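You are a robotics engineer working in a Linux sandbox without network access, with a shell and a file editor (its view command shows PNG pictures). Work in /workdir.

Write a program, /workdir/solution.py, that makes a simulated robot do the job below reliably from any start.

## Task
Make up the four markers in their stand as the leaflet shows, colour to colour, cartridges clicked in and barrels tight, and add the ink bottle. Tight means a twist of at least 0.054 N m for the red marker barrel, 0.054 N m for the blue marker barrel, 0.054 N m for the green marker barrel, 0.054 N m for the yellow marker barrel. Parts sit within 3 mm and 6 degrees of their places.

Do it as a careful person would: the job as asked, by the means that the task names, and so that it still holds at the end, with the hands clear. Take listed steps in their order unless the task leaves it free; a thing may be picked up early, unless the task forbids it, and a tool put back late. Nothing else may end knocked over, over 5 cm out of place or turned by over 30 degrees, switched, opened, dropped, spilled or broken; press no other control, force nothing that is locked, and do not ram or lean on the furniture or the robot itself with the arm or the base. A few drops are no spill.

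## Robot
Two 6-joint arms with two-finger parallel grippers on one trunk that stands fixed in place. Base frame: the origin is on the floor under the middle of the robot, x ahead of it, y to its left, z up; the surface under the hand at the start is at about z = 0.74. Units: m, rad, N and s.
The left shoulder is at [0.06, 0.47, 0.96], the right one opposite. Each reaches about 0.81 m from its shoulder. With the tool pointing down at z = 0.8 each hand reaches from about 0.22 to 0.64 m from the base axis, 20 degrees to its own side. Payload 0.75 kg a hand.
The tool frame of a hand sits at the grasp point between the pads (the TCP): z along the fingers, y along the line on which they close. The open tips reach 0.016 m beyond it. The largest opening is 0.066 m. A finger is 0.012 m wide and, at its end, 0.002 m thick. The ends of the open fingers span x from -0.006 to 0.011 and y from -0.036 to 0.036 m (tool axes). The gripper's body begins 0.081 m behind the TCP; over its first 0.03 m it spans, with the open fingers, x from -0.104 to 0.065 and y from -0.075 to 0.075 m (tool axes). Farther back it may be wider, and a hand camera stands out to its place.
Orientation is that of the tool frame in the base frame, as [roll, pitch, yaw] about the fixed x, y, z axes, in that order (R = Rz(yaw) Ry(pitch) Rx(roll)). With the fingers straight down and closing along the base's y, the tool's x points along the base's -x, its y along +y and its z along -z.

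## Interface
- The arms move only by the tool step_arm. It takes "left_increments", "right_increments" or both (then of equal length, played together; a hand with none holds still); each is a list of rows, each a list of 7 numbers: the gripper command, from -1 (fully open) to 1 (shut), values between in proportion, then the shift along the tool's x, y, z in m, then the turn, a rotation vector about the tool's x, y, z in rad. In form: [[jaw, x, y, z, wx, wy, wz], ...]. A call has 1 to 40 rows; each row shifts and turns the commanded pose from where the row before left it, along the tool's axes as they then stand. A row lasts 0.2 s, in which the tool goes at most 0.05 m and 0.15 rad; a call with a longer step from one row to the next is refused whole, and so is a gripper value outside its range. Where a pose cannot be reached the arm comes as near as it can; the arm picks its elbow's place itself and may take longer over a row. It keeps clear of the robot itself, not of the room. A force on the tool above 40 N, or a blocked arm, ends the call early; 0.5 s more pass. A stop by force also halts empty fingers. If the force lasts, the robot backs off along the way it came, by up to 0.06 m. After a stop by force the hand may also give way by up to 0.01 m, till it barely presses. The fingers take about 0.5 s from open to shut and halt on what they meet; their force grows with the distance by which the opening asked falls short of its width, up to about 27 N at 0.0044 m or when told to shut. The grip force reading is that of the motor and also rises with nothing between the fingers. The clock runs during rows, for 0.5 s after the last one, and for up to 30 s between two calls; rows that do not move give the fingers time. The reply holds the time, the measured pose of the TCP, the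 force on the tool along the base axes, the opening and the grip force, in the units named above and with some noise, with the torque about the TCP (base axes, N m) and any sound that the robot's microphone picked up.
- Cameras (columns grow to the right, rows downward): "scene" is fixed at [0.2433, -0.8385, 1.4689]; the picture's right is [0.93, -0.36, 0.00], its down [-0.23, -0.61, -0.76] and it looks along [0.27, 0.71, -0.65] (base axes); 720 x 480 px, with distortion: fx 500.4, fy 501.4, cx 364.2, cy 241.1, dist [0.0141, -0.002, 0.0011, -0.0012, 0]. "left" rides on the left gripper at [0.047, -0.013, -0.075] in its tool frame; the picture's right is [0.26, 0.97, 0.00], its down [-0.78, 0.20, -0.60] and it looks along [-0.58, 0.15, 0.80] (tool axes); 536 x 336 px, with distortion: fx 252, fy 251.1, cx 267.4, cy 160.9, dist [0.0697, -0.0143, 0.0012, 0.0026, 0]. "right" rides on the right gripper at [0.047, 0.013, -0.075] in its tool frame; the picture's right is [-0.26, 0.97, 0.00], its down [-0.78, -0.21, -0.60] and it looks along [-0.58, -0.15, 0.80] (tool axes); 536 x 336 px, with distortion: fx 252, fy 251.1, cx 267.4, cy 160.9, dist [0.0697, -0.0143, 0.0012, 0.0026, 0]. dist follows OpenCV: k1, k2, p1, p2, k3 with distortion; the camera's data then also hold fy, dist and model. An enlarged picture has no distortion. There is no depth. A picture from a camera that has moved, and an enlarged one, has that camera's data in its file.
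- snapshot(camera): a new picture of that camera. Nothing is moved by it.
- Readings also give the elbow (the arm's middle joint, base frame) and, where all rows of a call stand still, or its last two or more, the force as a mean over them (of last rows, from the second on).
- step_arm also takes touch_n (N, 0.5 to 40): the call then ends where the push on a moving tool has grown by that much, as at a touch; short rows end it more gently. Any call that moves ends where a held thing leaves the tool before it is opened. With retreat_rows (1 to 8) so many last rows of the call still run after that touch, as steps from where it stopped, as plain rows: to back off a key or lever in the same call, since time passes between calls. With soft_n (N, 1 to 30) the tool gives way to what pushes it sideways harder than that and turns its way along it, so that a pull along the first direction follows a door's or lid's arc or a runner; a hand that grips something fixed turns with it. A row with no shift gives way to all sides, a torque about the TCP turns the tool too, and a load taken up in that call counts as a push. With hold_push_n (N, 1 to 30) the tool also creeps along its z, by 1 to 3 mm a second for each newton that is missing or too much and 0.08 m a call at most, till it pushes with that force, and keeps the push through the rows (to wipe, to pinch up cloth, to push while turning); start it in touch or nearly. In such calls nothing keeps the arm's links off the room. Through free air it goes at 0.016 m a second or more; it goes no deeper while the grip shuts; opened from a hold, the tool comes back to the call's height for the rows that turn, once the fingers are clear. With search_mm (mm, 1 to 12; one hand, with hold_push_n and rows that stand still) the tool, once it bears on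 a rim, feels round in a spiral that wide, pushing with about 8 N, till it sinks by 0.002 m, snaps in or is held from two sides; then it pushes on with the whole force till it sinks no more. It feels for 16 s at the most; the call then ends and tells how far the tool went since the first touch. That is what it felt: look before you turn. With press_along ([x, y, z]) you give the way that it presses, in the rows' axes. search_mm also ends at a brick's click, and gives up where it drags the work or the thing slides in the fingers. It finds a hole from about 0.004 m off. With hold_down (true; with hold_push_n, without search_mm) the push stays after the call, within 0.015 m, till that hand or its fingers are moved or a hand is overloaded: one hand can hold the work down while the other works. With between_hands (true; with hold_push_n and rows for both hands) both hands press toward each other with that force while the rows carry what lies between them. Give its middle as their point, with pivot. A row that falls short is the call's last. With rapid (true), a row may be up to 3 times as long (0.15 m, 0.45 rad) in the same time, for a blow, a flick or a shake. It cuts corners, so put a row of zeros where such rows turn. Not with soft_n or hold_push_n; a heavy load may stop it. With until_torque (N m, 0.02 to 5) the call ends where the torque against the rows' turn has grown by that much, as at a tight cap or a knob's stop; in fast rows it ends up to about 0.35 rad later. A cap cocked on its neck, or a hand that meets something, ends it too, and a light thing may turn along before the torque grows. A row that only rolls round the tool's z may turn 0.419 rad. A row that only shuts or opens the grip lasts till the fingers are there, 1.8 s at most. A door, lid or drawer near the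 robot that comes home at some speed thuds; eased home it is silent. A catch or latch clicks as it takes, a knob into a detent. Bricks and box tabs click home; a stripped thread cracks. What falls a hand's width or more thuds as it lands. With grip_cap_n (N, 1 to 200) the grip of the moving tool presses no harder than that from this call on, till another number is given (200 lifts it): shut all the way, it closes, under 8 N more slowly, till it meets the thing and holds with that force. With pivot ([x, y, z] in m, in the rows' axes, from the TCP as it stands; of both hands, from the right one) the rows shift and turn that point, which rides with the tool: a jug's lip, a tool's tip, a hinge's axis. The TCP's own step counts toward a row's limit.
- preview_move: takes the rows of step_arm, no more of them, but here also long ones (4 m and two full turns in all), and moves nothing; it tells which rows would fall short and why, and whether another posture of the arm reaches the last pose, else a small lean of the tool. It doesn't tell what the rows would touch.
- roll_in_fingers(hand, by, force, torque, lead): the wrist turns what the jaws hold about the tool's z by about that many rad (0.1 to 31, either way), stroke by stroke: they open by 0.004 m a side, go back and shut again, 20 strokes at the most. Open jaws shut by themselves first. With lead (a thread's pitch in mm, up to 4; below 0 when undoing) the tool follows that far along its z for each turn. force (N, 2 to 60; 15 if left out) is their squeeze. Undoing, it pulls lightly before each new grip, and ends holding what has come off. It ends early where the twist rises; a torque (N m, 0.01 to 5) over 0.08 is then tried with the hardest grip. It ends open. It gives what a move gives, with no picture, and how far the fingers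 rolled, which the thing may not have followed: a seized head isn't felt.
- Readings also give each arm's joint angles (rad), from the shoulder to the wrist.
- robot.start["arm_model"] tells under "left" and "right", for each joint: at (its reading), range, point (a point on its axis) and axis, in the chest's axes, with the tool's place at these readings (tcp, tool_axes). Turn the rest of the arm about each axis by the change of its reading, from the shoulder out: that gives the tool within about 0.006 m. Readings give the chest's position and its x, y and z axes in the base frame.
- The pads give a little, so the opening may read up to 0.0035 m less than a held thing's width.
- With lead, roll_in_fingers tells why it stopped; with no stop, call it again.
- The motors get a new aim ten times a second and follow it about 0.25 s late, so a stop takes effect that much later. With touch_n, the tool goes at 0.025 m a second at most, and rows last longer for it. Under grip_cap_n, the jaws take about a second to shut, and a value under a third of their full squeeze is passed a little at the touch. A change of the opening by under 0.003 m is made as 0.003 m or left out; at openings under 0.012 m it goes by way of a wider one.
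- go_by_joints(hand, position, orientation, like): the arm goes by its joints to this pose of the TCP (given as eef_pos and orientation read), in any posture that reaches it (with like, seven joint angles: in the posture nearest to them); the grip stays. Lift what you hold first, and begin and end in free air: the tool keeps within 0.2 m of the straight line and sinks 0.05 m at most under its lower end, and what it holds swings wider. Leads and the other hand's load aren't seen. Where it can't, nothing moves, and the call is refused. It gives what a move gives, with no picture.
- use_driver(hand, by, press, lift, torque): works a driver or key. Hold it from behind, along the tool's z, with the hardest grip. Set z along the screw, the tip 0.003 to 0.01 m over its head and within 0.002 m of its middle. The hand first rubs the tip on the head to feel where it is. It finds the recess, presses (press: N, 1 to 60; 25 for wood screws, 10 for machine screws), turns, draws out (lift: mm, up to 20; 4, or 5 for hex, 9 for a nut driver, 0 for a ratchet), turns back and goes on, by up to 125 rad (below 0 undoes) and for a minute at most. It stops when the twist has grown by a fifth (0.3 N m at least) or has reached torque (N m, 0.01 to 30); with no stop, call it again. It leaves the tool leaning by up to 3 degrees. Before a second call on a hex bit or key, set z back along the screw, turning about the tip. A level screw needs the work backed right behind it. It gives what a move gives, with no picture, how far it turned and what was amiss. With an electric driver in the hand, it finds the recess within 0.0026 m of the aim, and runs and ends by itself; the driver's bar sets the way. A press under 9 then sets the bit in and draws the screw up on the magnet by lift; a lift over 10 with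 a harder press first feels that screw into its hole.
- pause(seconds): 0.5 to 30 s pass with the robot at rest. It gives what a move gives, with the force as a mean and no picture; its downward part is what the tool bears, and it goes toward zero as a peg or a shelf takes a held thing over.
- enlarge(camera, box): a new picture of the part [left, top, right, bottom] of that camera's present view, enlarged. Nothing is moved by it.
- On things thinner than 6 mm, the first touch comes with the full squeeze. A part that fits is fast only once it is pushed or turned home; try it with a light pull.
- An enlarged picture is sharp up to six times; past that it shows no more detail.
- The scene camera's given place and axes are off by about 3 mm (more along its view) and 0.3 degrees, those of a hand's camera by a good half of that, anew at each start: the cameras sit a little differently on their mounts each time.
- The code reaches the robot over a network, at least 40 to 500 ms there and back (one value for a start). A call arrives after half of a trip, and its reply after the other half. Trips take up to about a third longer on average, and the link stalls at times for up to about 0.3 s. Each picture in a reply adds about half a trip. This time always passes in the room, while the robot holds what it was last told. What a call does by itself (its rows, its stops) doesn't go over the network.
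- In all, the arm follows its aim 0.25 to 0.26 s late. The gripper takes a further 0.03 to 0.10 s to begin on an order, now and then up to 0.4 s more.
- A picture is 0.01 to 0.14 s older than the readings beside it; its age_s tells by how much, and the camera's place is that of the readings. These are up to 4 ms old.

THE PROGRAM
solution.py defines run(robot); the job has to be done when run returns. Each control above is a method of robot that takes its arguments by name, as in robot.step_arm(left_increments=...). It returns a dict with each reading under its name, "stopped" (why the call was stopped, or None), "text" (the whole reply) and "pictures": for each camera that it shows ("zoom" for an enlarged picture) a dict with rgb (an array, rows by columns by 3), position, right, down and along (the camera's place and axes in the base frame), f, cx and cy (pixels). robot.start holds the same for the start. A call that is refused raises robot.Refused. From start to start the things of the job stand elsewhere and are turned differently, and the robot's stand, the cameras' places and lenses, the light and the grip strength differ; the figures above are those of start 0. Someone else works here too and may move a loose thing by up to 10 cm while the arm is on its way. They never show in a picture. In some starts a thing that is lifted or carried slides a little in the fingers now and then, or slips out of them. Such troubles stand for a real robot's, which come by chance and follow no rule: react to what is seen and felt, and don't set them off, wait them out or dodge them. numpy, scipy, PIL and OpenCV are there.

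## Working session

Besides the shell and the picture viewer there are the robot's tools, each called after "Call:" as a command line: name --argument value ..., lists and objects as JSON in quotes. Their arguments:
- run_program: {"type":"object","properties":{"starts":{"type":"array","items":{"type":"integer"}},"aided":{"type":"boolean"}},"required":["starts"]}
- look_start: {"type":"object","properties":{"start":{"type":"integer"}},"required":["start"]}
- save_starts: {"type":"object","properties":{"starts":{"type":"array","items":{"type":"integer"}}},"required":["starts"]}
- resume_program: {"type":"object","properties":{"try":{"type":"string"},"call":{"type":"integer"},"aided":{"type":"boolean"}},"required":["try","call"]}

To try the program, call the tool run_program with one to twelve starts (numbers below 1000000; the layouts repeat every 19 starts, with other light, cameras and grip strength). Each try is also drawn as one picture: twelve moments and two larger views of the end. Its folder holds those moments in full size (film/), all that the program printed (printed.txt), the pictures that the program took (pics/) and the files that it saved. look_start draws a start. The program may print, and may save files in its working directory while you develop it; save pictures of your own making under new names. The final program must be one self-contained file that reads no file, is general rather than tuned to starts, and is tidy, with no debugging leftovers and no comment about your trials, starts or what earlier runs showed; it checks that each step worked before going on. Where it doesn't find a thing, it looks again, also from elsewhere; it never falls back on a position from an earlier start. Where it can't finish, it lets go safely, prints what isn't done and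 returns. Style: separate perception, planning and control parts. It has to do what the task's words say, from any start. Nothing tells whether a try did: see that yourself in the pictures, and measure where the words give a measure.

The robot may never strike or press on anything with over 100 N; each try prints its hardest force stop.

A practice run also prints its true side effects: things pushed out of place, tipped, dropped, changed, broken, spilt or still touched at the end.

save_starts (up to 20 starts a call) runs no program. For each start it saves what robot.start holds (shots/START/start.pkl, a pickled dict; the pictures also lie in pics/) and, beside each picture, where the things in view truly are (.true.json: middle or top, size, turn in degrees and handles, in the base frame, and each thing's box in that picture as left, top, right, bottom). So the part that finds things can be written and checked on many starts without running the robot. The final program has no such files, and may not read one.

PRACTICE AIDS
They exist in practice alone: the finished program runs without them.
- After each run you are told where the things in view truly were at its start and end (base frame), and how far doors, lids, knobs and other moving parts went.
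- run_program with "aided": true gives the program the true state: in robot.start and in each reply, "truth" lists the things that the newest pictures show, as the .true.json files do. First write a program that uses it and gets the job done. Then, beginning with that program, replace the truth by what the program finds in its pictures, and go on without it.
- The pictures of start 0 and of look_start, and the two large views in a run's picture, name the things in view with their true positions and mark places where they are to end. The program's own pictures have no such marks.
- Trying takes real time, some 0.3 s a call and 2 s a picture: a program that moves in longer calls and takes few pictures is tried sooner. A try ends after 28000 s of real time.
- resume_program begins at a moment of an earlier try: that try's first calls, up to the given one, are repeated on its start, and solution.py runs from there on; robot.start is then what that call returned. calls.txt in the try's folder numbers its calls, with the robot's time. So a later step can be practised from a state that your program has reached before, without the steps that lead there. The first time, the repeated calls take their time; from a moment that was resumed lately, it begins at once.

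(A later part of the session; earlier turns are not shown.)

```bash
cd /workdir; cat src/a_geom.py src/c_shapes.py
```

```text
import copy
import itertools
import math

import cv2
import numpy as np
from scipy import ndimage
from scipy.optimize import least_squares
from scipy.spatial import cKDTree
from scipy.spatial.transform import Rotation

# ======================================================================
# Geometry
# ======================================================================

EX, EY, EZ = np.eye(3)
DOWN = np.diag([-1.0, 1.0, -1.0])


class Trouble(Exception):
    """A step didn't go as planned."""


def unit(v):
    v = np.asarray(v, float)
    return v / (np.linalg.norm(v, axis=-1, keepdims=True) + 1e-12)


def norm(v):
    return float(np.linalg.norm(v))


def wrap(angle, period=2 * math.pi):
    return (angle + period / 2) % period - period / 2


def rot(rotvec):
    return cv2.Rodrigues(np.asarray(rotvec, float).reshape(3, 1))[0]


def rotvec(R):
    return Rotation.from_matrix(R).as_rotvec()


def pose(R=None, p=None):
    T = np.eye(4)
    if R is not None:
        T[:3, :3] = R
    if p is not None:
        T[:3, 3] = p
    return T


def shift(x=0.0, y=0.0, z=0.0):
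    return pose(p=[x, y, z])


def turned(T, angle):
    return T @ pose(rot(EZ * angle))


def raised(T, height):
    return shift(z=height) @ T


def backed(T, distance):
    return T @ shift(z=-distance)


def inv(T):
    return pose(T[:3, :3].T, -T[:3, :3].T @ T[:3, 3])


def apply(T, points):
    return np.asarray(points, float) @ T[:3, :3].T + T[:3, 3]


def twist(step):
    """Small motion (three shifts, then a rotation vector) as a pose."""
    return pose(rot(step[3:]), step[:3])


def untwist(T):
    return np.concatenate([T[:3, 3], rotvec(T[:3, :3])])


def turn_between(a, b):
    """Shortest rotation that takes direction a to direction b."""
    a, b = unit(a), unit(b)
    axis = np.cross(a, b)
    return rot(unit(axis) * math.atan2(norm(axis), a @ b))


def heading(v):
    return math.atan2(v[1], v[0])


def flat(angle):
    return np.array([math.cos(angle), math.sin(angle), 0.0])


def ring(count, start=0.0):
    """Level directions, evenly spread."""
    angles = start + np.arange(count) * 2 * math.pi / count
    return np.column_stack([np.cos(angles), np.sin(angles), np.zeros(count)])


def angle_between(a, b):
    return math.acos(np.clip(unit(a) @ unit(b), -1, 1))


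def pointing(azimuth, tilt=0.0, spin=0.0):
    """Tool orientation: the fingers tilted from straight down toward an azimuth, the camera behind them at no spin."""
    return rot(EZ * azimuth) @ rot(-EY * tilt) @ DOWN @ rot(EZ * spin)


class View:
    """One picture with its camera; `frame` is the camera's pose (x right, y down, z along)."""

    def __init__(self, picture):
        axes = np.array([picture["right"], picture["down"], picture["along"]], float).T
        u, _, vt = np.linalg.svd(axes)
        self.frame = pose(u @ vt, picture["position"])
        self.focal = np.array([picture["f"], picture.get("fy", picture["f"])], float)
        self.centre = np.array([picture["cx"], picture["cy"]], float)
        self.dist = np.array(picture.get("dist", np.zeros(5)), float)
        self.rgb = np.asarray(picture["rgb"])[..., :3].astype(np.float32)
        self.size = np.array(self.rgb.shape[1::-1])
        self.hidden = np.zeros(self.rgb.shape[:2], np.float32)
        self.white = self.tool = self.joints = None
        self.maps = {}

    def project(self, points):
        """Pixels of points given in the camera's own axes."""
        depth = np.maximum(points[..., 2], 1e-3)
        x, y = points[..., 0] / depth, points[..., 1] / depth
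        k1, k2, p1, p2, _ = self.dist
        r2 = np.minimum(x * x + y * y, 2.5)
        gain = 1 + k1 * r2 + k2 * r2 * r2
        xd = x * gain + 2 * p1 * x * y + p2 * (r2 + 2 * x * x)
        yd = y * gain + p1 * (r2 + 2 * y * y) + 2 * p2 * x * y
        return np.stack([xd, yd], -1) * self.focal + self.centre

    def pixels(self, points):
        """Pixels of points given in the frame that `frame` is given in."""
        return self.project(apply(inv(self.frame), points))

    def rays(self, pixels):
        K = np.array([[self.focal[0], 0, self.centre[0]], [0, self.focal[1], self.centre[1]], [0, 0, 1]])
        pixels = np.asarray(pixels, float)
        xy = cv2.undistortPoints(pixels.reshape(-1, 1, 2), K, self.dist).reshape(-1, 2)
        rays = unit(np.column_stack([xy, np.ones(len(xy))])) @ self.frame[:3, :3].T
        return rays.reshape(pixels.shape[:-1] + (3,))

    def on_plane(self, pixels, height, normal=EZ):
        """Where the pixels' rays meet a plane whose normal points to the camera's side."""
        rays, origin = self.rays(pixels), self.frame[:3, 3]
        return origin + rays * ((height - origin @ normal) / np.minimum(rays @ normal, -1e-3))[..., None]

    def inside(self, pixels, margin=0.0):
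        return np.all((pixels >= margin) & (pixels <= self.size - 1 - margin), axis=-1)

    def sample(self, pixels, image=None):
        image = self.rgb if image is None else image
        pixels = np.asarray(pixels, np.float32)
        grid = pixels.reshape(-1, 1, 2) if pixels.ndim == 2 else pixels
        values = cv2.remap(image, grid[..., 0], grid[..., 1], cv2.INTER_LINEAR, borderMode=cv2.BORDER_REPLICATE)
        return values.reshape(pixels.shape[:-1] + image.shape[2:])


class Kinematics:
    """One arm: waist, shoulder, elbow and a spherical wrist. Joint angles are always those that the robot reads.

    `nominal` is the tool's pose as the robot believes it; `forward` and `inverse` deal in true poses, given the
    errors of the joints' zeros, of the arm's base and of the hand's seat on the wrist.
    """

    def __init__(self, model, chest):
        used = [0, 1, 3, 4, 5, 6]
        at = np.array(model["at"])[used]
        points = np.array(model["point"])[used] + chest
        self.limits = np.array(model["range"])[used]
        self.sense = float(np.sign(model["axis"][0][2]))
        self.shoulder = points[1]
        upper = points[2] - points[1]
        self.upper = norm(upper)
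        self.fore = norm(points[4] - points[2])
        self.hand = norm(np.array(model["tcp"]) + chest - points[4])
        self.crank = math.atan2(upper @ flat(self.sense * at[0]), upper[2]) - at[1]
        self.set_errors(np.zeros(18))

    def set_errors(self, errors):
        self.errors, self.zero_error = errors, errors[:6]
        self.base = pose(p=self.shoulder) @ twist(errors[6:12]) @ pose(p=-self.shoulder)
        self.seat = twist(errors[12:])

    def chain(self, q):
        """Elbow, wrist, the six joint axes and the tool's pose of a faultless arm."""
        s = self.sense
        waist = rot(EZ * s * q[0])
        elbow = self.shoulder + waist @ rot(EY * (q[1] + self.crank)) @ EZ * self.upper
        forearm = waist @ rot(EY * (q[1] + q[2]))
        wrist = elbow + forearm[:, 2] * self.fore
        rolled = forearm @ rot(EZ * s * q[3])
        R = rolled @ rot(EY * q[4]) @ rot(EZ * s * q[5])
        axes = np.array([s * EZ, waist[:, 1], waist[:, 1], s * forearm[:, 2], rolled[:, 1], s * R[:, 2]])
        return elbow, wrist, axes, pose(R, wrist + R[:, 2] * self.hand)

    def nominal(self, q):
        return self.chain(q)[3]

    def forward(self, q):
        return self.base @ self.nominal(q + self.zero_error) @ self.seat

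    def jacobian(self, q, point=(0.0, 0.0, 0.0), true=True):
        elbow, wrist, axes, T = self.chain(q + self.zero_error * true)
        pivots = np.array([self.shoulder, self.shoulder, elbow, wrist, wrist, wrist])
        return np.vstack([np.cross(axes, apply(T, point) - pivots).T, axes.T])

    def shoulder_load(self, q):
        """Torque of the arm's weight about the shoulder, in N m."""
        elbow, wrist, axes, T = self.chain(q)
        moment = 0.93 * (elbow - self.shoulder) + 0.77 * (wrist - self.shoulder) + 0.32 * (T[:3, 3] - self.shoulder)
        return float(np.cross(moment, -9.81 * EZ) @ axes[1])

    def inverse(self, T, margin=0.0):
        """Joint angles (elbow up, wrist bent down) for a tool pose, or None if they leave no such leeway."""
        s, T = self.sense, inv(self.base) @ T @ inv(self.seat)
        d = T[:3, 3] - T[:3, 2] * self.hand - self.shoulder
        bend = (d @ d - self.upper ** 2 - self.fore ** 2) / (2 * self.upper * self.fore)
        if abs(bend) > 1:
            return None
        bend = math.acos(bend)
        lean = math.atan2(math.hypot(d[0], d[1]), d[2]) - math.atan2(
            self.fore * math.sin(bend), self.upper + self.fore * math.cos(bend))
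        W = (rot(EZ * heading(d)) @ rot(EY * (lean + bend))).T @ T[:3, :3]
        q = np.array([s * heading(d), lean - self.crank, bend + self.crank, s * math.atan2(W[1, 2], W[0, 2]),
                      math.acos(np.clip(W[2, 2], -1, 1)), s * math.atan2(W[2, 1], -W[2, 0])]) - self.zero_error
        return q if self.leeway(q) > margin else None

    def leeway(self, q):
        """How far the joints are from their ends, from a stretched elbow and from a straight wrist."""
        least = q + np.minimum(self.zero_error, 0)
        return min(*(q - self.limits[:, 0] - 0.03), *(self.limits[:, 1] - 0.03 - q),
                   0.5 * (least[2] - self.crank - 0.15), least[4] - 0.15)

    def line(self, start, goal, step=0.02, turn=0.12):
        """Joint angles along a straight line of the tool."""
        move, spin = goal[:3, 3] - start[:3, 3], rotvec(start[:3, :3].T @ goal[:3, :3])
        count = max(1, math.ceil(max(norm(move) / step, norm(spin) / turn)))
        path = [self.inverse(pose(start[:3, :3] @ rot(spin * k / count), start[:3, 3] + move * k / count), -0.02)
                for k in range(1, count + 1)]
        if any(q is None for q in path):
            raise Trouble("a pose is out of reach")
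        return path

# ======================================================================
# Perception: the shapes of the things
# ======================================================================

STAND_HALF = (0.138, 0.045)
STAND_HEIGHT = 0.040
SOCKET_X = dict(zip(COLOURS, (-0.104, -0.052, 0.0, 0.052)))
SOCKET_APOTHEM = 0.0086
RECESS_X, RECESS_RADIUS = 0.106, 0.0188
LABEL_Y, LABEL_HALF = -0.029, (0.016, 0.008)


def stand_outline(eye, filled=()):
    """The stand, origin in the middle of its top, x from the red socket to the bottle's recess."""
    outline = Outline()
    for colour, x in SOCKET_X.items():
        centre = np.array([x, LABEL_Y, 0.0002])
        for sign in (-1, 1):
            middle = centre + sign * EY * LABEL_HALF[1]
            outline.add_line(middle - EX * 0.013, middle + EX * 0.013, -sign * EY, colour, 0.002, tag=f"label y{sign}")
            middle = centre + sign * EX * LABEL_HALF[0]
            outline.add_line(middle - EY * 0.005, middle + EY * 0.005, -sign * EX, colour, 0.001, tag=f"label x{sign}")
        if colour not in filled:
            for k in range(6):
                out = flat(math.pi / 6 + k * math.pi / 3)
                middle, half = np.array([x, 0, -0.0004]) + out * SOCKET_APOTHEM, np.cross(EZ, out) * 0.0035
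                outline.add_line(middle - half, middle + half, -out, "shade", 0.002, 0.3, tag=f"socket{k}")
    if "bottle" not in filled:
        out = ring(30)
        outline.add([RECESS_X, 0, -0.0004] + out * RECESS_RADIUS, np.cross(EZ, out), -out, "shade", 0.3, tag="recess")
    for axis, other, half, length in ((EX, EY, *STAND_HALF), (EY, EX, *STAND_HALF[::-1])):
        for sign in (-1, 1):
            out, run = sign * axis, other * (length - 0.006)
            if eye @ out < half:
                middle = out * (half - 0.0005) - EZ * 0.0003
                outline.add_line(middle - run, middle + run, -out, "wood", 0.004, tag=f"rim{out[:2]}")
            elif eye @ out > half + 0.15 * eye[2]:
                middle = out * half - EZ * 0.0345
                outline.add_line(middle - run, middle + run, EZ, "wood", 0.006, 0.3, tag=f"foot{out[:2]}")
    return outline


class Turned:
    """A part that is round or six-sided about its z axis, which points up once it is in place.

    Each row of the profile (in mm, from the bottom's middle round to the top's) holds the height, the radius, the
    number of sides (0 if round) and the material from there to the next row; "own" is the part's colour.
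    """

    def __init__(self, kind, profile, bore=0.0):
        self.kind, self.bore = kind, bore
        self.z, self.r = (np.array([row[k] for row in profile]) / 1000 for k in (0, 1))
        self.sides, self.materials = ([row[k] for row in profile] for k in (2, 3))
        self.length, self.radius = self.z.max(), self.r.max()
        self.normals = unit(np.column_stack([np.diff(self.z), -np.diff(self.r)]))
        outer = self.r / np.where(self.sides, math.cos(math.pi / 6), 1)
        self.cylinders = np.array([[self.z[k], self.z[k + 1], max(outer[k:k + 2])]
                                   for k in range(len(profile) - 1) if self.z[k + 1] - self.z[k] > 0.0005])

    def contains(self, points):
        z = points[..., 2]
        row = np.clip(np.searchsorted(self.z, z) - 1, 0, len(self.z) - 1)
        angle = np.arctan2(points[..., 1], points[..., 0])
        out = np.hypot(points[..., 0], points[..., 1])
        out = out * np.where(np.array(self.sides)[row], np.cos(angle % (math.pi / 3) - math.pi / 6), 1)
        return (z > 0) & (z < self.length) & (out < np.interp(z, self.z, self.r) - 0.0002)

    def hull(self, margin=0.0):
        """Points all round the part."""
        return np.vstack([ring(8) * (radius + margin) + EZ * z for low, high, radius in self.cylinders
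                          for z in np.linspace(low - margin, high + margin, int((high - low) / 0.008) + 2)])

    def outline(self, eye, colour=None, span=(-1.0, 1.0), outline=None):
        """The visible silhouette and colour boundaries between two heights."""
        found = Outline()
        materials = [colour if material == "own" else material for material in self.materials]
        for k in range(len(self.normals)):
            self.add_flanks(found, eye, k, materials[k])
            if k and self.r[k] > 0.002:
                self.add_rim(found, eye, k, materials[k - 1], materials[k])
        if self.bore and eye[2] > self.length + 0.5 * norm(eye[:2]):
            out = ring(20)
            found.add(out * self.bore + EZ * (self.length - 0.0005), np.cross(EZ, out), -out, "shade", 0.5, "bore")
        columns = found.arrays()
        points = columns[0]
        sight = points[:, None] + unit(eye - points)[:, None] * np.linspace(0.001, 0.03, 16)[:, None]
        keep = ~self.contains(sight).any(1) & (points[:, 2] >= span[0]) & (points[:, 2] <= span[1])
        outline = Outline() if outline is None else outline
        outline.parts.append([column[keep] for column in columns])
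        return outline

    def add_flanks(self, outline, eye, k, material):
        (z0, z1), (r0, r1), (across, up) = self.z[k:k + 2], self.r[k:k + 2], self.normals[k]
        if z1 - z0 < 0.003 or material is None:
            return
        if self.sides[k]:
            facing = across * (ring(6, math.pi / 6) @ eye - r0) + up * (eye[2] - z0) > 0
            outs = ring(6)[facing != np.roll(facing, 1)] / math.cos(math.pi / 6)
            for out in ring(6)[facing & np.roll(facing, 1)] / math.cos(math.pi / 6):
                outline.add_line(out * r0 + EZ * z0, out * r1 + EZ * z1, np.cross(EZ, out), "crease", 0.003, 0.7, "crease")
        else:
            cosine = (r0 - up / across * (eye[2] - z0)) / (norm(eye[:2]) + 1e-9)
            outs = [flat(heading(eye) + sign * math.acos(cosine)) for sign in (-1, 1) if abs(cosine) < 0.95]
        for out in outs:
            outline.add_line(out * r0 + EZ * z0, out * r1 + EZ * z1, -out, material, 0.002, tag=f"flank{k}")

    def add_rim(self, outline, eye, k, below, above):
        out = ring(36, math.pi / 36)
        face = ring(6, math.pi / 6).repeat(6, axis=0) if self.sides[k] else out
        points = out * (self.r[k] / np.sum(out * face, 1))[:, None] + EZ * self.z[k]
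        seen = [np.sum((face * across + EZ * up) * (eye - points), 1) > 0 for across, up in self.normals[k - 1:k + 1]]
        for side, material, other, sign in ((0, below, above, -1), (1, above, below, 1)):
            if material is not None:
                boundary = other == "white" and material != "white"
                pick = seen[side] & (~seen[1 - side] | boundary)
                across, up = self.normals[k - 1 + side]
                outline.add(points[pick], np.cross(EZ, face[pick]), sign * (EZ * across - face[pick] * up), material,
                            min(1.0, self.r[k] / 0.004), f"rim{k}")


NIB = Turned("nib unit", [
    (0, 0, 0, "own"), (0, 0.75, 0, "own"), (6.5, 2.5, 0, "own"), (8, 2.5, 0, "white"), (8, 2.9, 0, "white"),
    (14.5, 5.0, 0, "white"), (18, 5.0, 0, "own"), (18, 6.9, 6, "own"), (19.4, 8.2, 6, "own"), (42, 8.2, 6, "own"),
    (42, 7.0, 0, "white"), (50.5, 7.0, 0, "white"), (50.9, 6.6, 0, "white"), (50.9, 0, 0, None)], bore=0.005)
NIB_POINT = 0.018   # how far the point stands out from the six-sided body
CARTRIDGE = Turned("ink cartridge", [
    (0, 0, 0, "white"), (0, 4.0, 0, "white"), (0.8, 4.7, 0, "white"), (12, 4.7, 0, "own"), (61, 4.7, 0, "own"),
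    (62, 3.8, 0, "own"), (62, 0, 0, None)])
BARREL = Turned("marker barrel", [
    (0, 0, 0, "own"), (0, 9.4, 0, "own"), (61.8, 9.5, 0, "white"), (68.2, 9.5, 0, "own"), (80.7, 9.5, 0, "own"),
    (82, 8.2, 0, "own"), (82, 0, 0, None)])
BOTTLE = Turned("ink bottle", [
    (0, 0, 0, "dark"), (0, 16.5, 0, "dark"), (1.5, 17.8, 0, "dark"), (40, 17.8, 0, "dark"), (44, 15.8, 0, "dark"),
    (48.5, 10.6, 0, "white"), (62, 10.6, 0, "white"), (63, 10, 0, "white"), (63, 0, 0, None)])
COLLAR = Turned("collar", [
    (0, 0, 0, "pale wood"), (0, 10, 0, "pale wood"), (19, 10, 0, "pale wood"), (19, 0, 0, None)], bore=0.0056)

BOARD_HALF, BOARD_HEIGHT = (0.16, 0.13), 0.008


def board_outline(eye):
    """The blue top of a parts board, origin in its middle."""
    outline = Outline()
    for axis, other, half, length in ((EX, EY, *BOARD_HALF), (EY, EX, *BOARD_HALF[::-1])):
        for out in (axis, -axis):
            outline.add_line(out * half - other * length, out * half + other * length, -out, "mat", 0.008, tag=f"{out[:2]}")
    return outline


FULL_OPENING = 0.066
TIP_Z, TIP_X = 0.0174, (-0.0017, 0.0080)
PAD = np.array([0.003, 0.0, 0.013])   # the point of the tool at which things are pinched
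FINGER_SPREAD = {"camera side": 0.205, "far side": 0.36, "back": 0.42, "pad": 0.10}


def finger_outline(eye, opening):
    """The straight edges at the ends of the two fingers, in the tool frame."""
    outline = Outline()
    for side in (-1, 1):
        near = np.array([TIP_X[1], side * opening / 2, TIP_Z + 0.0002])
        far = np.array([TIP_X[0], side * opening / 2, TIP_Z - 0.0002])
        if side * eye[1] < opening / 2 - 0.004:
            outline.add_line(near + 0.15 * (far - near), near + 0.85 * (far - near), side * EY, "shade", 0.0008)
            run = unit([-FINGER_SPREAD["far side"], side * FINGER_SPREAD["pad"], -1])
            outline.add_line(far + run * 0.003, far + run * 0.04, side * EY, "shade", 0.002)
        run = unit([FINGER_SPREAD["camera side"], side * FINGER_SPREAD["back"], -1])
        start = near + side * EY * 0.0019
        outline.add_line(start + run * 0.002, start + run * 0.022, -EX, "shade", 0.001)
    return outline


def finger_corners(opening, side, length=0.05):
    """Corners of the wedge that one finger's last part fills."""
    corners = []
    for h in (0.0, length):
        for x in (TIP_X[0] - FINGER_SPREAD["far side"] * h, TIP_X[1] + FINGER_SPREAD["camera side"] * h):
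            for y in (FINGER_SPREAD["pad"] * h, 0.002 + FINGER_SPREAD["back"] * h):
                corners.append([x, side * (opening / 2 + y), TIP_Z - h])
    return np.array(corners)


def finger_mask(view, tool, opening):
    """Pixels that the fingers of the hand at `tool` cover in a picture, with a small rim."""
    mask = np.zeros(view.rgb.shape[:2], np.uint8)
    for side in (-1, 1):
        knuckle = [[x, side * (opening / 2 + y), z] for x, z in ((0.031, -0.050), (0.024, -0.037), (0.0, -0.037),
                   (-0.025, -0.07), (0.01, -0.07)) for y in (0.006, 0.033)]
        for corners in (finger_corners(opening, side, 0.07), np.array(knuckle)):
            pixels = np.clip(view.pixels(apply(tool, corners)), -4000, 4000)
            cv2.fillConvexPoly(mask, cv2.convexHull(np.round(pixels).astype(np.int32)), 1)
    rim = 2 * int(2 + view.focal[0] / 250) + 1
    return cv2.dilate(mask, np.ones((rim, rim), np.uint8)).astype(np.float32)
```

```bash
cd /workdir; cat src/d_find.py; cat src/b_edges.py
```

```text
# ======================================================================
# Perception: finding the things in pictures
# ======================================================================

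TABLE_Z = 0.740
STAND_TOP = TABLE_Z + STAND_HEIGHT
BOARD_TOP = TABLE_Z + BOARD_HEIGHT
LOOSE = np.array([0.05, 0.05, 0.05, 0.3, 0.3, 0.3])


def material_map(view, material):
    if material not in view.maps:
        view.maps[material] = likeness(cv2.GaussianBlur(view.rgb, (0, 0), 0.7), material, view.white) * (1 - view.hidden)
    return view.maps[material]


def patches(view, material, least=5):
    """Pixel lists of the connected patches of a material, the largest first."""
    mask = material_map(view, material) > 0.5
    count, labels, stats, _ = cv2.connectedComponentsWithStats(mask.astype(np.uint8))
    order = [k for k in np.argsort(-stats[:, cv2.CC_STAT_AREA]) if k and stats[k, cv2.CC_STAT_AREA] >= least]
    return [np.argwhere(labels == k)[:, ::-1].astype(float) for k in order[:12]]


def surface_score(view, points, material):
    """Mean likeness of the picture to a material at some points; those out of sight count as unlike."""
    pixels = view.pixels(points)
    return float(np.mean(view.sample(pixels, material_map(view, material)) * view.inside(pixels)))


def find_stand(view, filled=()):
    """The stand's best fit in a picture, found by its row of coloured labels, or None."""
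    eye = view.frame[:3, 3]
    spots = {colour: [view.on_plane(patch.mean(0), STAND_TOP) for patch in patches(view, colour)] for colour in COLOURS}
    wood = np.array([[x, y, 0] for x in np.linspace(-0.13, 0.13, 6) for y in (-0.012, 0.03)])
    guesses = []
    for first, second in itertools.combinations(COLOURS, 2):
        for a, b in itertools.product(spots[first], spots[second]):
            scale = (SOCKET_X[second] - SOCKET_X[first]) / (norm(b - a) + 1e-9)
            if 0.75 < scale < 1.35:
                T = pose(rot(EZ * heading(b - a)), eye + (a - eye) * scale) @ shift(-SOCKET_X[first], -LABEL_Y)
                score = sum(surface_score(view, apply(T, [[x, LABEL_Y, 0]]), colour) for colour, x in SOCKET_X.items())
                guesses.append((score * surface_score(view, apply(T, wood), "wood"), T))
    guesses.sort(key=lambda guess: -guess[0])
    fits = [fit_outline([view], lambda e: stand_outline(e, filled), T, LOOSE, (12, 8, 5, 3, 2))
            for score, T in guesses[:3] if score > 0.5]
    fits = [fit for fit in fits if fit.support > 0.5 and fit.count > 80 and fit.T[2, 2] > 0.95]
    return max(fits, key=lambda fit: fit.support * fit.count, default=None)


def hiding(view, things):
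    """The view with the pixels of some things, each a shape and its pose, marked as hidden."""
    view = copy.copy(view)
    view.hidden, view.maps = view.hidden.copy(), {}
    for shape, T in things:
        points = apply(inv(view.frame) @ T, shape.hull(0.0007))
        if points[:, 2].min() > 0.01:
            pixels = np.clip(view.project(points), -4000, 4000)
            cv2.fillConvexPoly(view.hidden, cv2.convexHull(np.round(pixels).astype(np.int32)), 1.0)
    return view


def lying(centre, azimuth, shape):
    """Pose of a part that lies with its middle at `centre` and its top end toward an azimuth."""
    up = flat(azimuth)
    return pose(np.column_stack([np.cross(EZ, up), EZ, up]), centre - up * shape.length / 2)


def slide_outline(view, outline, T, reach, normal=EZ):
    """Slide a posed outline over the picture to where its materials lie inside it and not outside.

    Returns the score (up to 1) and the pose, moved in the plane of the given normal.
    """
    points, tangents, inward, materials, weights, _ = outline.arrays()
    if not len(points):
        return 0.0, T
    points, origin = apply(T, points), T[:3, 3]
    pixels = view.pixels(points)
    along = unit(view.pixels(points + 1e-4 * tangents @ T[:3, :3].T) - pixels)
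    normals = np.column_stack([-along[:, 1], along[:, 0]])
    normals *= np.sign(np.sum(normals * (view.pixels(points + 1e-4 * inward @ T[:3, :3].T) - pixels), 1))[:, None]
    per_metre = view.focal[0] / norm(origin - view.frame[:3, 3])
    steps = np.arange(-reach, reach + 1e-6, 0.0015) * per_metre
    slides = np.stack(np.meshgrid(steps, steps), -1).reshape(-1, 1, 2)
    weights = weights * np.where(materials == "white", 0.3, 1.0) * (materials != "crease")
    score = np.zeros(len(slides))
    for material in set(materials) - {"shade", "crease"}:
        rows, image = materials == material, material_map(view, material)
        for sign in (1, -1):
            probes = slides + pixels[rows] + sign * max(0.0014 * per_metre, 1.8) * normals[rows]
            score += sign * (view.sample(probes, image) * view.inside(probes)) @ weights[rows]
    best = np.argmax(score)
    middle = points.mean(0)
    move = view.on_plane(view.pixels(middle) + slides[best, 0], middle @ normal, normal) - middle
    return score[best] / (np.sum(weights) + 1e-9), pose(p=move) @ T


def resting_poses(shape, view, pixel, floors):
    """The ways a part may stand or lie on the given floors so that its coloured middle shows at a pixel."""
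    middle = 0.6 * shape.length if shape in (NIB, CARTRIDGE) else 0.45 * shape.length
    for floor in floors:
        yield pose(p=view.on_plane(pixel, floor + middle) - EZ * middle)
        if shape is not COLLAR:
            centre = view.on_plane(pixel, floor + shape.radius)
            for azimuth in np.arange(24) * math.pi / 12:
                yield lying(centre - flat(azimuth) * (middle - shape.length / 2), azimuth, shape)


def seen_span(shape, T):
    """The heights of a loose part that show: a standing cartridge has its foot in a collar."""
    return (COLLAR.length + 0.002 if shape is CARTRIDGE and T[2, 2] > 0.8 else -1.0), 1.0


def fit_part(views, shape, colour, T, spread=(0.004, 0.003, 0.1), reach=0.004, span=None):
    """Fit a part near a pose; `spread` gives the doubt of its level place, of its height and of its lean."""
    span = seen_span(shape, T) if span is None else span
    pixels = reach * max(view.focal[0] / norm(view.frame[:3, 3] - T[:3, 3]) for view in views)
    shifts = np.sqrt(np.square(T[:3, :3]).T @ np.square([spread[0], spread[0], spread[1]]))
    return fit_outline(views, lambda eye: shape.outline(eye, colour, span), T, [*shifts, *[spread[2]] * 3],
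                       np.maximum(np.array([1.0, 0.5, 0.25, 0.0]) * pixels, [4, 3, 3, 2]))


def merit_of(fit, usual):
    """How convincing a fit is, if about a `usual` number of its outline's points should show."""
    return fit.support * min(1.0, fit.tried / max(usual, 1)) - 0.2 * fit.rms


def refit_part(view, shape, colour, T, spread, reach=0.004, span=None, jolt=0.003):
    """Fit a part near a pose; as long as that isn't convincing, try again from a little to every side."""
    best = fit_part([view], shape, colour, T, spread, reach, span)
    usual = best.tried
    for _ in range(3):
        if merit_of(best, usual) > 0.83:
            break
        start = best.T if best.support > 0.4 else T
        fits = [fit_part([view], shape, colour, start @ pose(p=jolt * way), spread, reach, span)
                for way in np.vstack([np.eye(3), -np.eye(3), 2 * EZ, -2 * EZ])]
        other = max(fits, key=lambda fit: merit_of(fit, usual))
        if merit_of(other, usual) < merit_of(best, usual) + 0.025:
            break
        best = other
    return best


def find_parts(view, shape, colour, floors, allowed):
    """Fits of all parts of one kind and colour in a picture, the best first.

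    `floors(point)` gives the heights that a part seen there may rest on, `allowed(point)` whether it may be there.
    """
    material = {BOTTLE: "dark", COLLAR: "pale wood"}.get(shape, colour)
    eye, fits = view.frame[:3, 3], []
    for patch in patches(view, material):
        pixel = patch.mean(0)
        place = view.on_plane(pixel, BOARD_TOP + shape.radius)
        area = len(patch) * (norm(place - eye) / view.focal[0]) ** 2 / (2 * shape.radius * shape.length)
        if not 0.08 < area < 5:
            continue
        guesses = sorted((slide_outline(view, shape.outline(apply(inv(T), eye), colour, seen_span(shape, T)), T, 0.015)
                          for T in resting_poses(shape, view, pixel, floors(place)) if allowed(T[:3, 3])),
                         key=lambda guess: -guess[0])
        for score, T in guesses[:3]:
            if score > max(0.3, 0.75 * guesses[0][0]):
                fit = fit_part([view], shape, colour, T, (0.01, 0.004, 0.12))
                fit.score = score * fit.support
                if fit.support > 0.45 and fit.count > 15:
                    fits.append(fit)
    distinct = []
    for fit in sorted(fits, key=lambda fit: -fit.score):
        middle = EZ * shape.length / 2
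        if all(norm(apply(fit.T, middle) - apply(other.T, middle)) > 0.015 for other in distinct):
            distinct.append(fit)
    return distinct


def agreed_parts(views, shape, colour, floors, allowed):
    """Fits of one kind of part from several pictures, scored by how well all the pictures bear each of them out."""
    fits = sorted((fit for view in views for fit in find_parts(view, shape, colour, floors, allowed)),
                  key=lambda fit: -fit.score)[:6]
    for fit in fits:
        checks = [fit_part([view], shape, colour, fit.T, (0.002, 0.001, 0.03), 0.003) for view in views]
        seen = [check.support for check in checks if check.tried > 0.6 * fit.tried]
        fit.score *= np.mean(seen + [0.5])
    return sorted(fits, key=lambda fit: -fit.score)


def find_collars(view, on_board):
    """Poses of the wooden collars that stand on the boards."""
    fits = find_parts(view, COLLAR, None, lambda point: [BOARD_TOP], on_board)
    return [pose(p=fit.T[:3, 3]) for fit in fits if fit.score > 0.3]


def find_held(view, shape, colour, grasp):
    """The best fit of a part that the fingers should hold in a given grasp, though it may have slid or rolled."""
    eye, expected = view.frame[:3, 3], view.tool @ grasp
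    fits = [refit_part(view, shape, colour, expected, (0.002, 0.002, 0.04), 0.003, (-1, 1))]
    usual = fits[0].tried
    if merit_of(fits[0], usual) < 0.68:
        guesses = []
        for lean in (0.0, -0.12, 0.12, -0.25, 0.25, -0.4, 0.4):
            T = view.tool @ pose(p=PAD) @ pose(rot(EY * lean)) @ pose(p=-PAD) @ grasp
            normal = unit(np.cross(T[:3, 2], view.tool[:3, 1]))
            normal = normal * np.sign(normal @ (eye - T[:3, 3]))
            for along in (-0.006, 0.0, 0.006):
                moved = T @ shift(z=along)
                guesses.append((slide_outline(view, shape.outline(apply(inv(moved), eye), colour), moved, 0.009, normal),
                                0.1 * abs(lean)))
        guesses.sort(key=lambda guess: guess[1] - guess[0][0])
        rolls = np.radians([0, 15, 30, -15] if shape is NIB else [0])
        others = [fit_part([view], shape, colour, turned(T, roll), (0.003, 0.003, 0.1), 0.003, (-1, 1))
                  for T in [expected] + [guess[0][1] for guess in guesses[:5]] for roll in rolls]
        others.sort(key=lambda fit: -merit_of(fit, usual))
        fits += [refit_part(view, shape, colour, fit.T, (0.003, 0.003, 0.1), 0.003, (-1, 1)) for fit in others[:2]]
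    for fit in fits:
        between = abs(apply(inv(view.tool) @ fit.T, EZ * shape.length / 2)[1])
        beside = norm(apply(inv(fit.T) @ view.tool, PAD)[:2])
        slid = max(norm(apply(fit.T, end) - apply(expected, end)) for end in (0 * EZ, shape.length * EZ))
        fit.score = merit_of(fit, usual) - 50 * (max(0.0, between - 0.002) + max(0.0, beside - 0.006)) - 4 * slid
    best = max(fits, key=lambda fit: fit.score)
    roll = heading((inv(expected) @ best.T)[:3, 0])
    best.T = turned(best.T, (wrap(roll, math.pi / 3) if shape is NIB else 0.0) - roll)
    return best


def find_board(views, side):
    """The best fit of the parts board on one side (1 for left), or None."""
    points = np.vstack([np.zeros((0, 3))] + [view.on_plane(patch[::7], BOARD_TOP) for view in views
                                             for patch in patches(view, "mat", 400)])
    points = points[(np.abs(points[:, 0] - 0.46) < 0.3) & (np.abs(points[:, 1] - side * 0.35) < 0.45)]
    if len(points) < 100:
        return None
    cells = np.zeros((90, 120), np.float32)
    corner = np.array([0.01, side * 0.35 - 0.6, BOARD_TOP])
    cells[tuple(((points - corner)[:, :2] / 0.01).astype(int).T)] = 1
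    guesses = []
    for yaw in np.radians(np.arange(-40, 41, 5)):
        grid = np.abs((np.stack(np.mgrid[-22:23, -22:23], -1) * 0.01) @ rot(EZ * yaw)[:2, :2])
        score = cv2.filter2D(cells, -1, np.all(grid < BOARD_HALF, -1).astype(np.float32), borderType=cv2.BORDER_CONSTANT)
        middle = np.argwhere(score > score.max() - 0.5).mean(0)
        guesses.append((score.max(), pose(rot(EZ * yaw), corner + np.append(middle + 0.5, 0) * 0.01)))
    fits = [fit_outline(views, board_outline, T, [0.03, 0.03, 0.003, 0.01, 0.01, 0.15], (20, 10, 5, 3))
            for _, T in sorted(guesses, key=lambda guess: -guess[0])[:3]]
    best = max(fits, key=lambda fit: fit.count)
    return best if best.support > 0.35 else None


def find_front(views):
    """Where along x the table begins, or None: the line with bright, grey table behind it and something darker before it."""
    xs, ys = np.arange(0.10, 0.42, 0.004), np.arange(-0.4, 0.25, 0.01)
    grid = np.stack([*np.meshgrid(xs, ys, indexing="ij"), np.full((len(xs), len(ys)), TABLE_Z)], -1)
    edge, seen = np.zeros(len(xs) - 4), np.zeros(len(xs) - 4)
    for view in views:
        pixels = view.pixels(grid)
        shown = view.inside(pixels) & (view.sample(pixels, view.hidden) < 0.5) & (apply(inv(view.frame), grid)[..., 2] > 0.05)
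        rgb = view.sample(pixels)
        light, table = rgb.mean(-1), likeness(rgb, "white", view.white) > 0.8
        shown = shown[4:] & shown[:-4]
        edge += np.sum(shown & table[4:] & (light[4:] > 1.25 * light[:-4]), 1)
        seen += shown.sum(1)
    share = np.convolve(edge / (seen + 20), np.ones(3) / 3, "same")
    return xs[np.argmax(share) + 2] if share.max() > 0.3 else None

# ======================================================================
# Perception: colours and the fitting of outlines to pictures
# ======================================================================

COLOURS = ("red", "blue", "green", "yellow")
# hue (degrees in the log-chroma plane), hue tolerance, saturation from .. to
HUES = {"red": (0, 28, 0.30, 0.55), "blue": (130, 30, 0.33, 0.48), "green": (214, 32, 0.20, 0.40),
        "yellow": (278, 15, 0.28, 0.45), "wood": (308, 20, 0.10, 0.19),
        "pale wood": (308, 26, 0.04, 0.11), "mat": (137, 32, 0.07, 0.13)}


def ramp(x, low, high):
    return np.clip((x - low) / (high - low), 0, 1)


def chroma(rgb):
    logs = np.log(rgb + 8.0)
    return logs[..., 0] - logs[..., 1], logs[..., 2] - logs[..., 1]


def likeness(rgb, name, white):
    """How well (0 to 1) picture colours match a named material; `white` is the table's colour."""
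    light = (rgb / white).max(-1)
    if name == "dark":
        return 1 - ramp(light, 0.30, 0.48)
    a, b = chroma(rgb)
    a0, b0 = chroma(white)
    a, b = a - a0, b - b0
    saturation = np.hypot(a, b)
    if name == "white":
        return (1 - ramp(saturation, 0.15, 0.30)) * ramp(light, 0.12, 0.24)
    hue, tolerance, low, high = HUES[name]
    off = np.abs(wrap(np.degrees(np.arctan2(b, a)) - hue, 360))
    score = (1 - ramp(off, 0.7 * tolerance, 1.3 * tolerance)) * ramp(saturation, low, high) * ramp(light, 0.05, 0.10)
    if name == "mat":
        score = score * (1 - ramp(saturation, 0.36, 0.48))
    if "wood" in name:
        score = score * (1 - ramp(saturation, 0.75, 0.95))
    return score


def tint(rgb, name, white):
    """How far picture colours lean toward a named hue; it outlasts the gloss that greys a part's flanks."""
    (a, b), (a0, b0), hue = chroma(rgb), chroma(white), math.radians(HUES[name][0])
    return (a - a0) * math.cos(hue) + (b - b0) * math.sin(hue)


def white_of(view):
    """Colour of the table top: the commonest bright, nearly grey colour that isn't the mats' blue."""
    rgb = cv2.blur(view.rgb, (5, 5))[::3, ::3].reshape(-1, 3)
    a, b = chroma(rgb)
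    grey = (np.hypot(a, b) < 0.25) & (b - a < 0.17) & (rgb.max(1) < 252) & (rgb.mean(1) > 70)
    if grey.sum() < 50:
        return np.full(3, 240.0)
    rgb = rgb[grey]
    light = rgb.mean(1)
    return np.median(rgb[light >= np.percentile(light, 65)], axis=0)


class Outline:
    """Points on a thing's edges: direction of the edge, the way to its inner side, and that side's material."""

    def __init__(self):
        self.parts = []

    def add(self, points, tangents, inward, material, weight=1.0, tag=""):
        points = np.asarray(points, float).reshape(-1, 3)
        if len(points):
            count = len(points)
            self.parts.append((points, np.broadcast_to(tangents, points.shape), np.broadcast_to(inward, points.shape),
                               np.full(count, material, object), np.full(count, weight), np.full(count, tag, object)))

    def add_line(self, a, b, inward, material, spacing, weight=1.0, tag=""):
        a, b = np.asarray(a, float), np.asarray(b, float)
        count = max(2, int(round(norm(b - a) / spacing)))
        along = (np.arange(count)[:, None] + 0.5) / count
        self.add(a + along * (b - a), unit(b - a), inward, material, weight, tag)

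    def arrays(self):
        if not self.parts:
            return [np.zeros((0, 3))] * 3 + [np.zeros(0, object), np.zeros(0), np.zeros(0, object)]
        return [np.concatenate(column) for column in zip(*self.parts)]


def find_edges(view, pixels, normals, materials, reach):
    """Offset along each outward normal to the likeliest edge with that material inside, and its quality."""
    step, gap = 0.5, 5
    offsets = np.arange(-reach - 5, reach + 5.01, step)
    line = pixels[:, None] + offsets[None, :, None] * normals[:, None]
    side = np.column_stack([-normals[:, 1], normals[:, 0]])[:, None]
    profile = sum(view.sample(line + k * side) for k in (-1.0, 0.0, 1.0)) / 3
    slope = np.linalg.norm(ndimage.gaussian_filter1d(profile, 1.8, axis=1, order=1), axis=-1) / step
    smooth = ndimage.gaussian_filter1d(profile, 1.0, axis=1)
    inner, outer = np.roll(smooth, gap, axis=1), np.roll(smooth, -gap, axis=1)
    contrast = np.linalg.norm(inner - outer, axis=-1) / (0.5 * np.linalg.norm(inner + outer, axis=-1) + 30)
    match, sharp = np.zeros(slope.shape), ramp(contrast, 0.04, 0.22)
    for name in set(materials):
        rows = materials == name
        if name == "shade":
            match[rows] = ramp(outer[rows].sum(-1) / (inner[rows].sum(-1) + 20), 1.1, 1.6)
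        elif name == "crease":
            match[rows] = ramp(np.sum(unit(inner[rows]) * unit(outer[rows]), -1), 0.95, 0.98)
            sharp[rows] = ramp(contrast[rows], 0.02, 0.08)
        elif name == "white":
            match[rows] = 0.6 * likeness(inner[rows], name, view.white)
        else:
            alike = likeness(inner[rows], name, view.white)
            if name in COLOURS:
                within, without = tint(inner[rows], name, view.white), tint(outer[rows], name, view.white)
                alike = np.maximum(alike, 0.6 * ramp(within - without, 0.05, 0.2) * ramp(within, -0.05, 0.1))
            match[rows] = alike * (1 - 0.9 * likeness(outer[rows], name, view.white))
            if name == "dark":   # a label may cover it
                match[rows] = np.maximum(match[rows], 0.3)
    peak = (slope >= np.roll(slope, 1, axis=1)) & (slope > np.roll(slope, -1, axis=1)) & (np.abs(offsets) <= reach)
    quality = peak * match * sharp * (view.sample(line, view.hidden) < 0.5)
    best = np.argmax(quality * np.exp(-0.5 * (offsets / reach) ** 2) * slope ** 0.3, axis=1)
    best = np.clip(best, 1, len(offsets) - 2)
    rows = np.arange(len(pixels))
    before, at, after = slope[rows, best - 1], slope[rows, best], slope[rows, best + 1]
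    fraction = np.clip(0.5 * (before - after) / np.minimum(before - 2 * at + after, -1e-6), -0.5, 0.5)
    return offsets[best] + step * fraction, quality[rows, best]


class Fit:
    """A fitted pose and its covariance, with the outline's points that were tried and the count and share found."""

    def __init__(self, T, covariance, tried=0, count=0, support=0.0, rms=9.0):
        self.T, self.covariance, self.tried, self.count, self.rms = T, covariance, tried, count, rms
        self.support = self.score = support


def measure_outline(view, shape, T, reach):
    """Match a shape, posed in the view's outer frame, against the picture's edges."""
    C = inv(view.frame) @ T
    points, tangents, inward, materials, weights, tags = shape(inv(C)[:3, 3]).arrays()
    seen = apply(C, points)
    pixels = view.project(seen)
    keep = view.inside(pixels, 3) & (seen[:, 2] > 0.015)
    if len(points):
        keep &= view.sample(pixels, view.hidden) < 0.5
    if keep.sum() < 4:
        return None
    points, pixels, seen = points[keep], pixels[keep], seen[keep]
    along = unit(view.project(seen + 1e-4 * tangents[keep] @ C[:3, :3].T) - pixels)
    normals = np.column_stack([-along[:, 1], along[:, 0]])
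    inner = view.project(seen + 1e-4 * inward[keep] @ C[:3, :3].T) - pixels
    normals *= -np.sign(np.sum(normals * inner, 1, keepdims=True) + 1e-12)
    offsets, quality = find_edges(view, pixels, normals, materials[keep], reach)
    return {"points": points, "pixels": pixels, "normals": normals, "offsets": offsets, "quality": quality,
            "weights": weights[keep], "tags": tags[keep]}


def fit_outline(views, shape, T, spread, reaches=(12, 6, 3, 2), prior=None):
    """Refine a pose so that the shape's outline lies on the pictures' edges.

    `shape(eye)` gives the outline seen from `eye`; `spread` is the prior's deviation along and about the shape's axes.
    """
    prior = T if prior is None else prior
    information = np.diag(1 / np.square(spread))
    result = Fit(T, np.diag(np.square(spread)))
    for reach in reaches:
        found = [(v, m) for v in views for m in [measure_outline(v, shape, T, reach)] if m is not None]
        if not found:
            break

        def distances(X):
            return np.concatenate([np.sum((v.pixels(apply(X, m["points"])) - m["pixels"]) * m["normals"], 1)
                                   for v, m in found])

        offsets, quality, weights = (np.concatenate([m[key] for _, m in found])
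                                     for key in ("offsets", "quality", "weights"))
        J = np.column_stack([distances(T @ twist(1e-5 * axis)) / 1e-5 for axis in np.eye(6)])
        step = np.zeros(6)
        from_prior = untwist(inv(prior) @ T)
        for scale in np.geomspace(reach, max(0.2 * reach, 0.6), 6):
            residual = offsets - J @ step
            w = weights * quality / (1 + (residual / scale) ** 2) ** 2 / max(scale, 1.0) ** 2
            H = J.T @ (J * w[:, None]) + information
            step = np.linalg.solve(H, J.T @ (w * offsets) - information @ from_prior)
        T = T @ twist(step)
        residual = offsets - J @ step
        good = (quality > 0.2) & (np.abs(residual) < 1.5)
        rms = math.sqrt(np.mean(residual[good] ** 2)) if good.any() else 9.0
        result = Fit(T, np.linalg.inv(H), len(good), int(good.sum()), float(np.sum(weights * good) / np.sum(weights)), rms)
    return result
```

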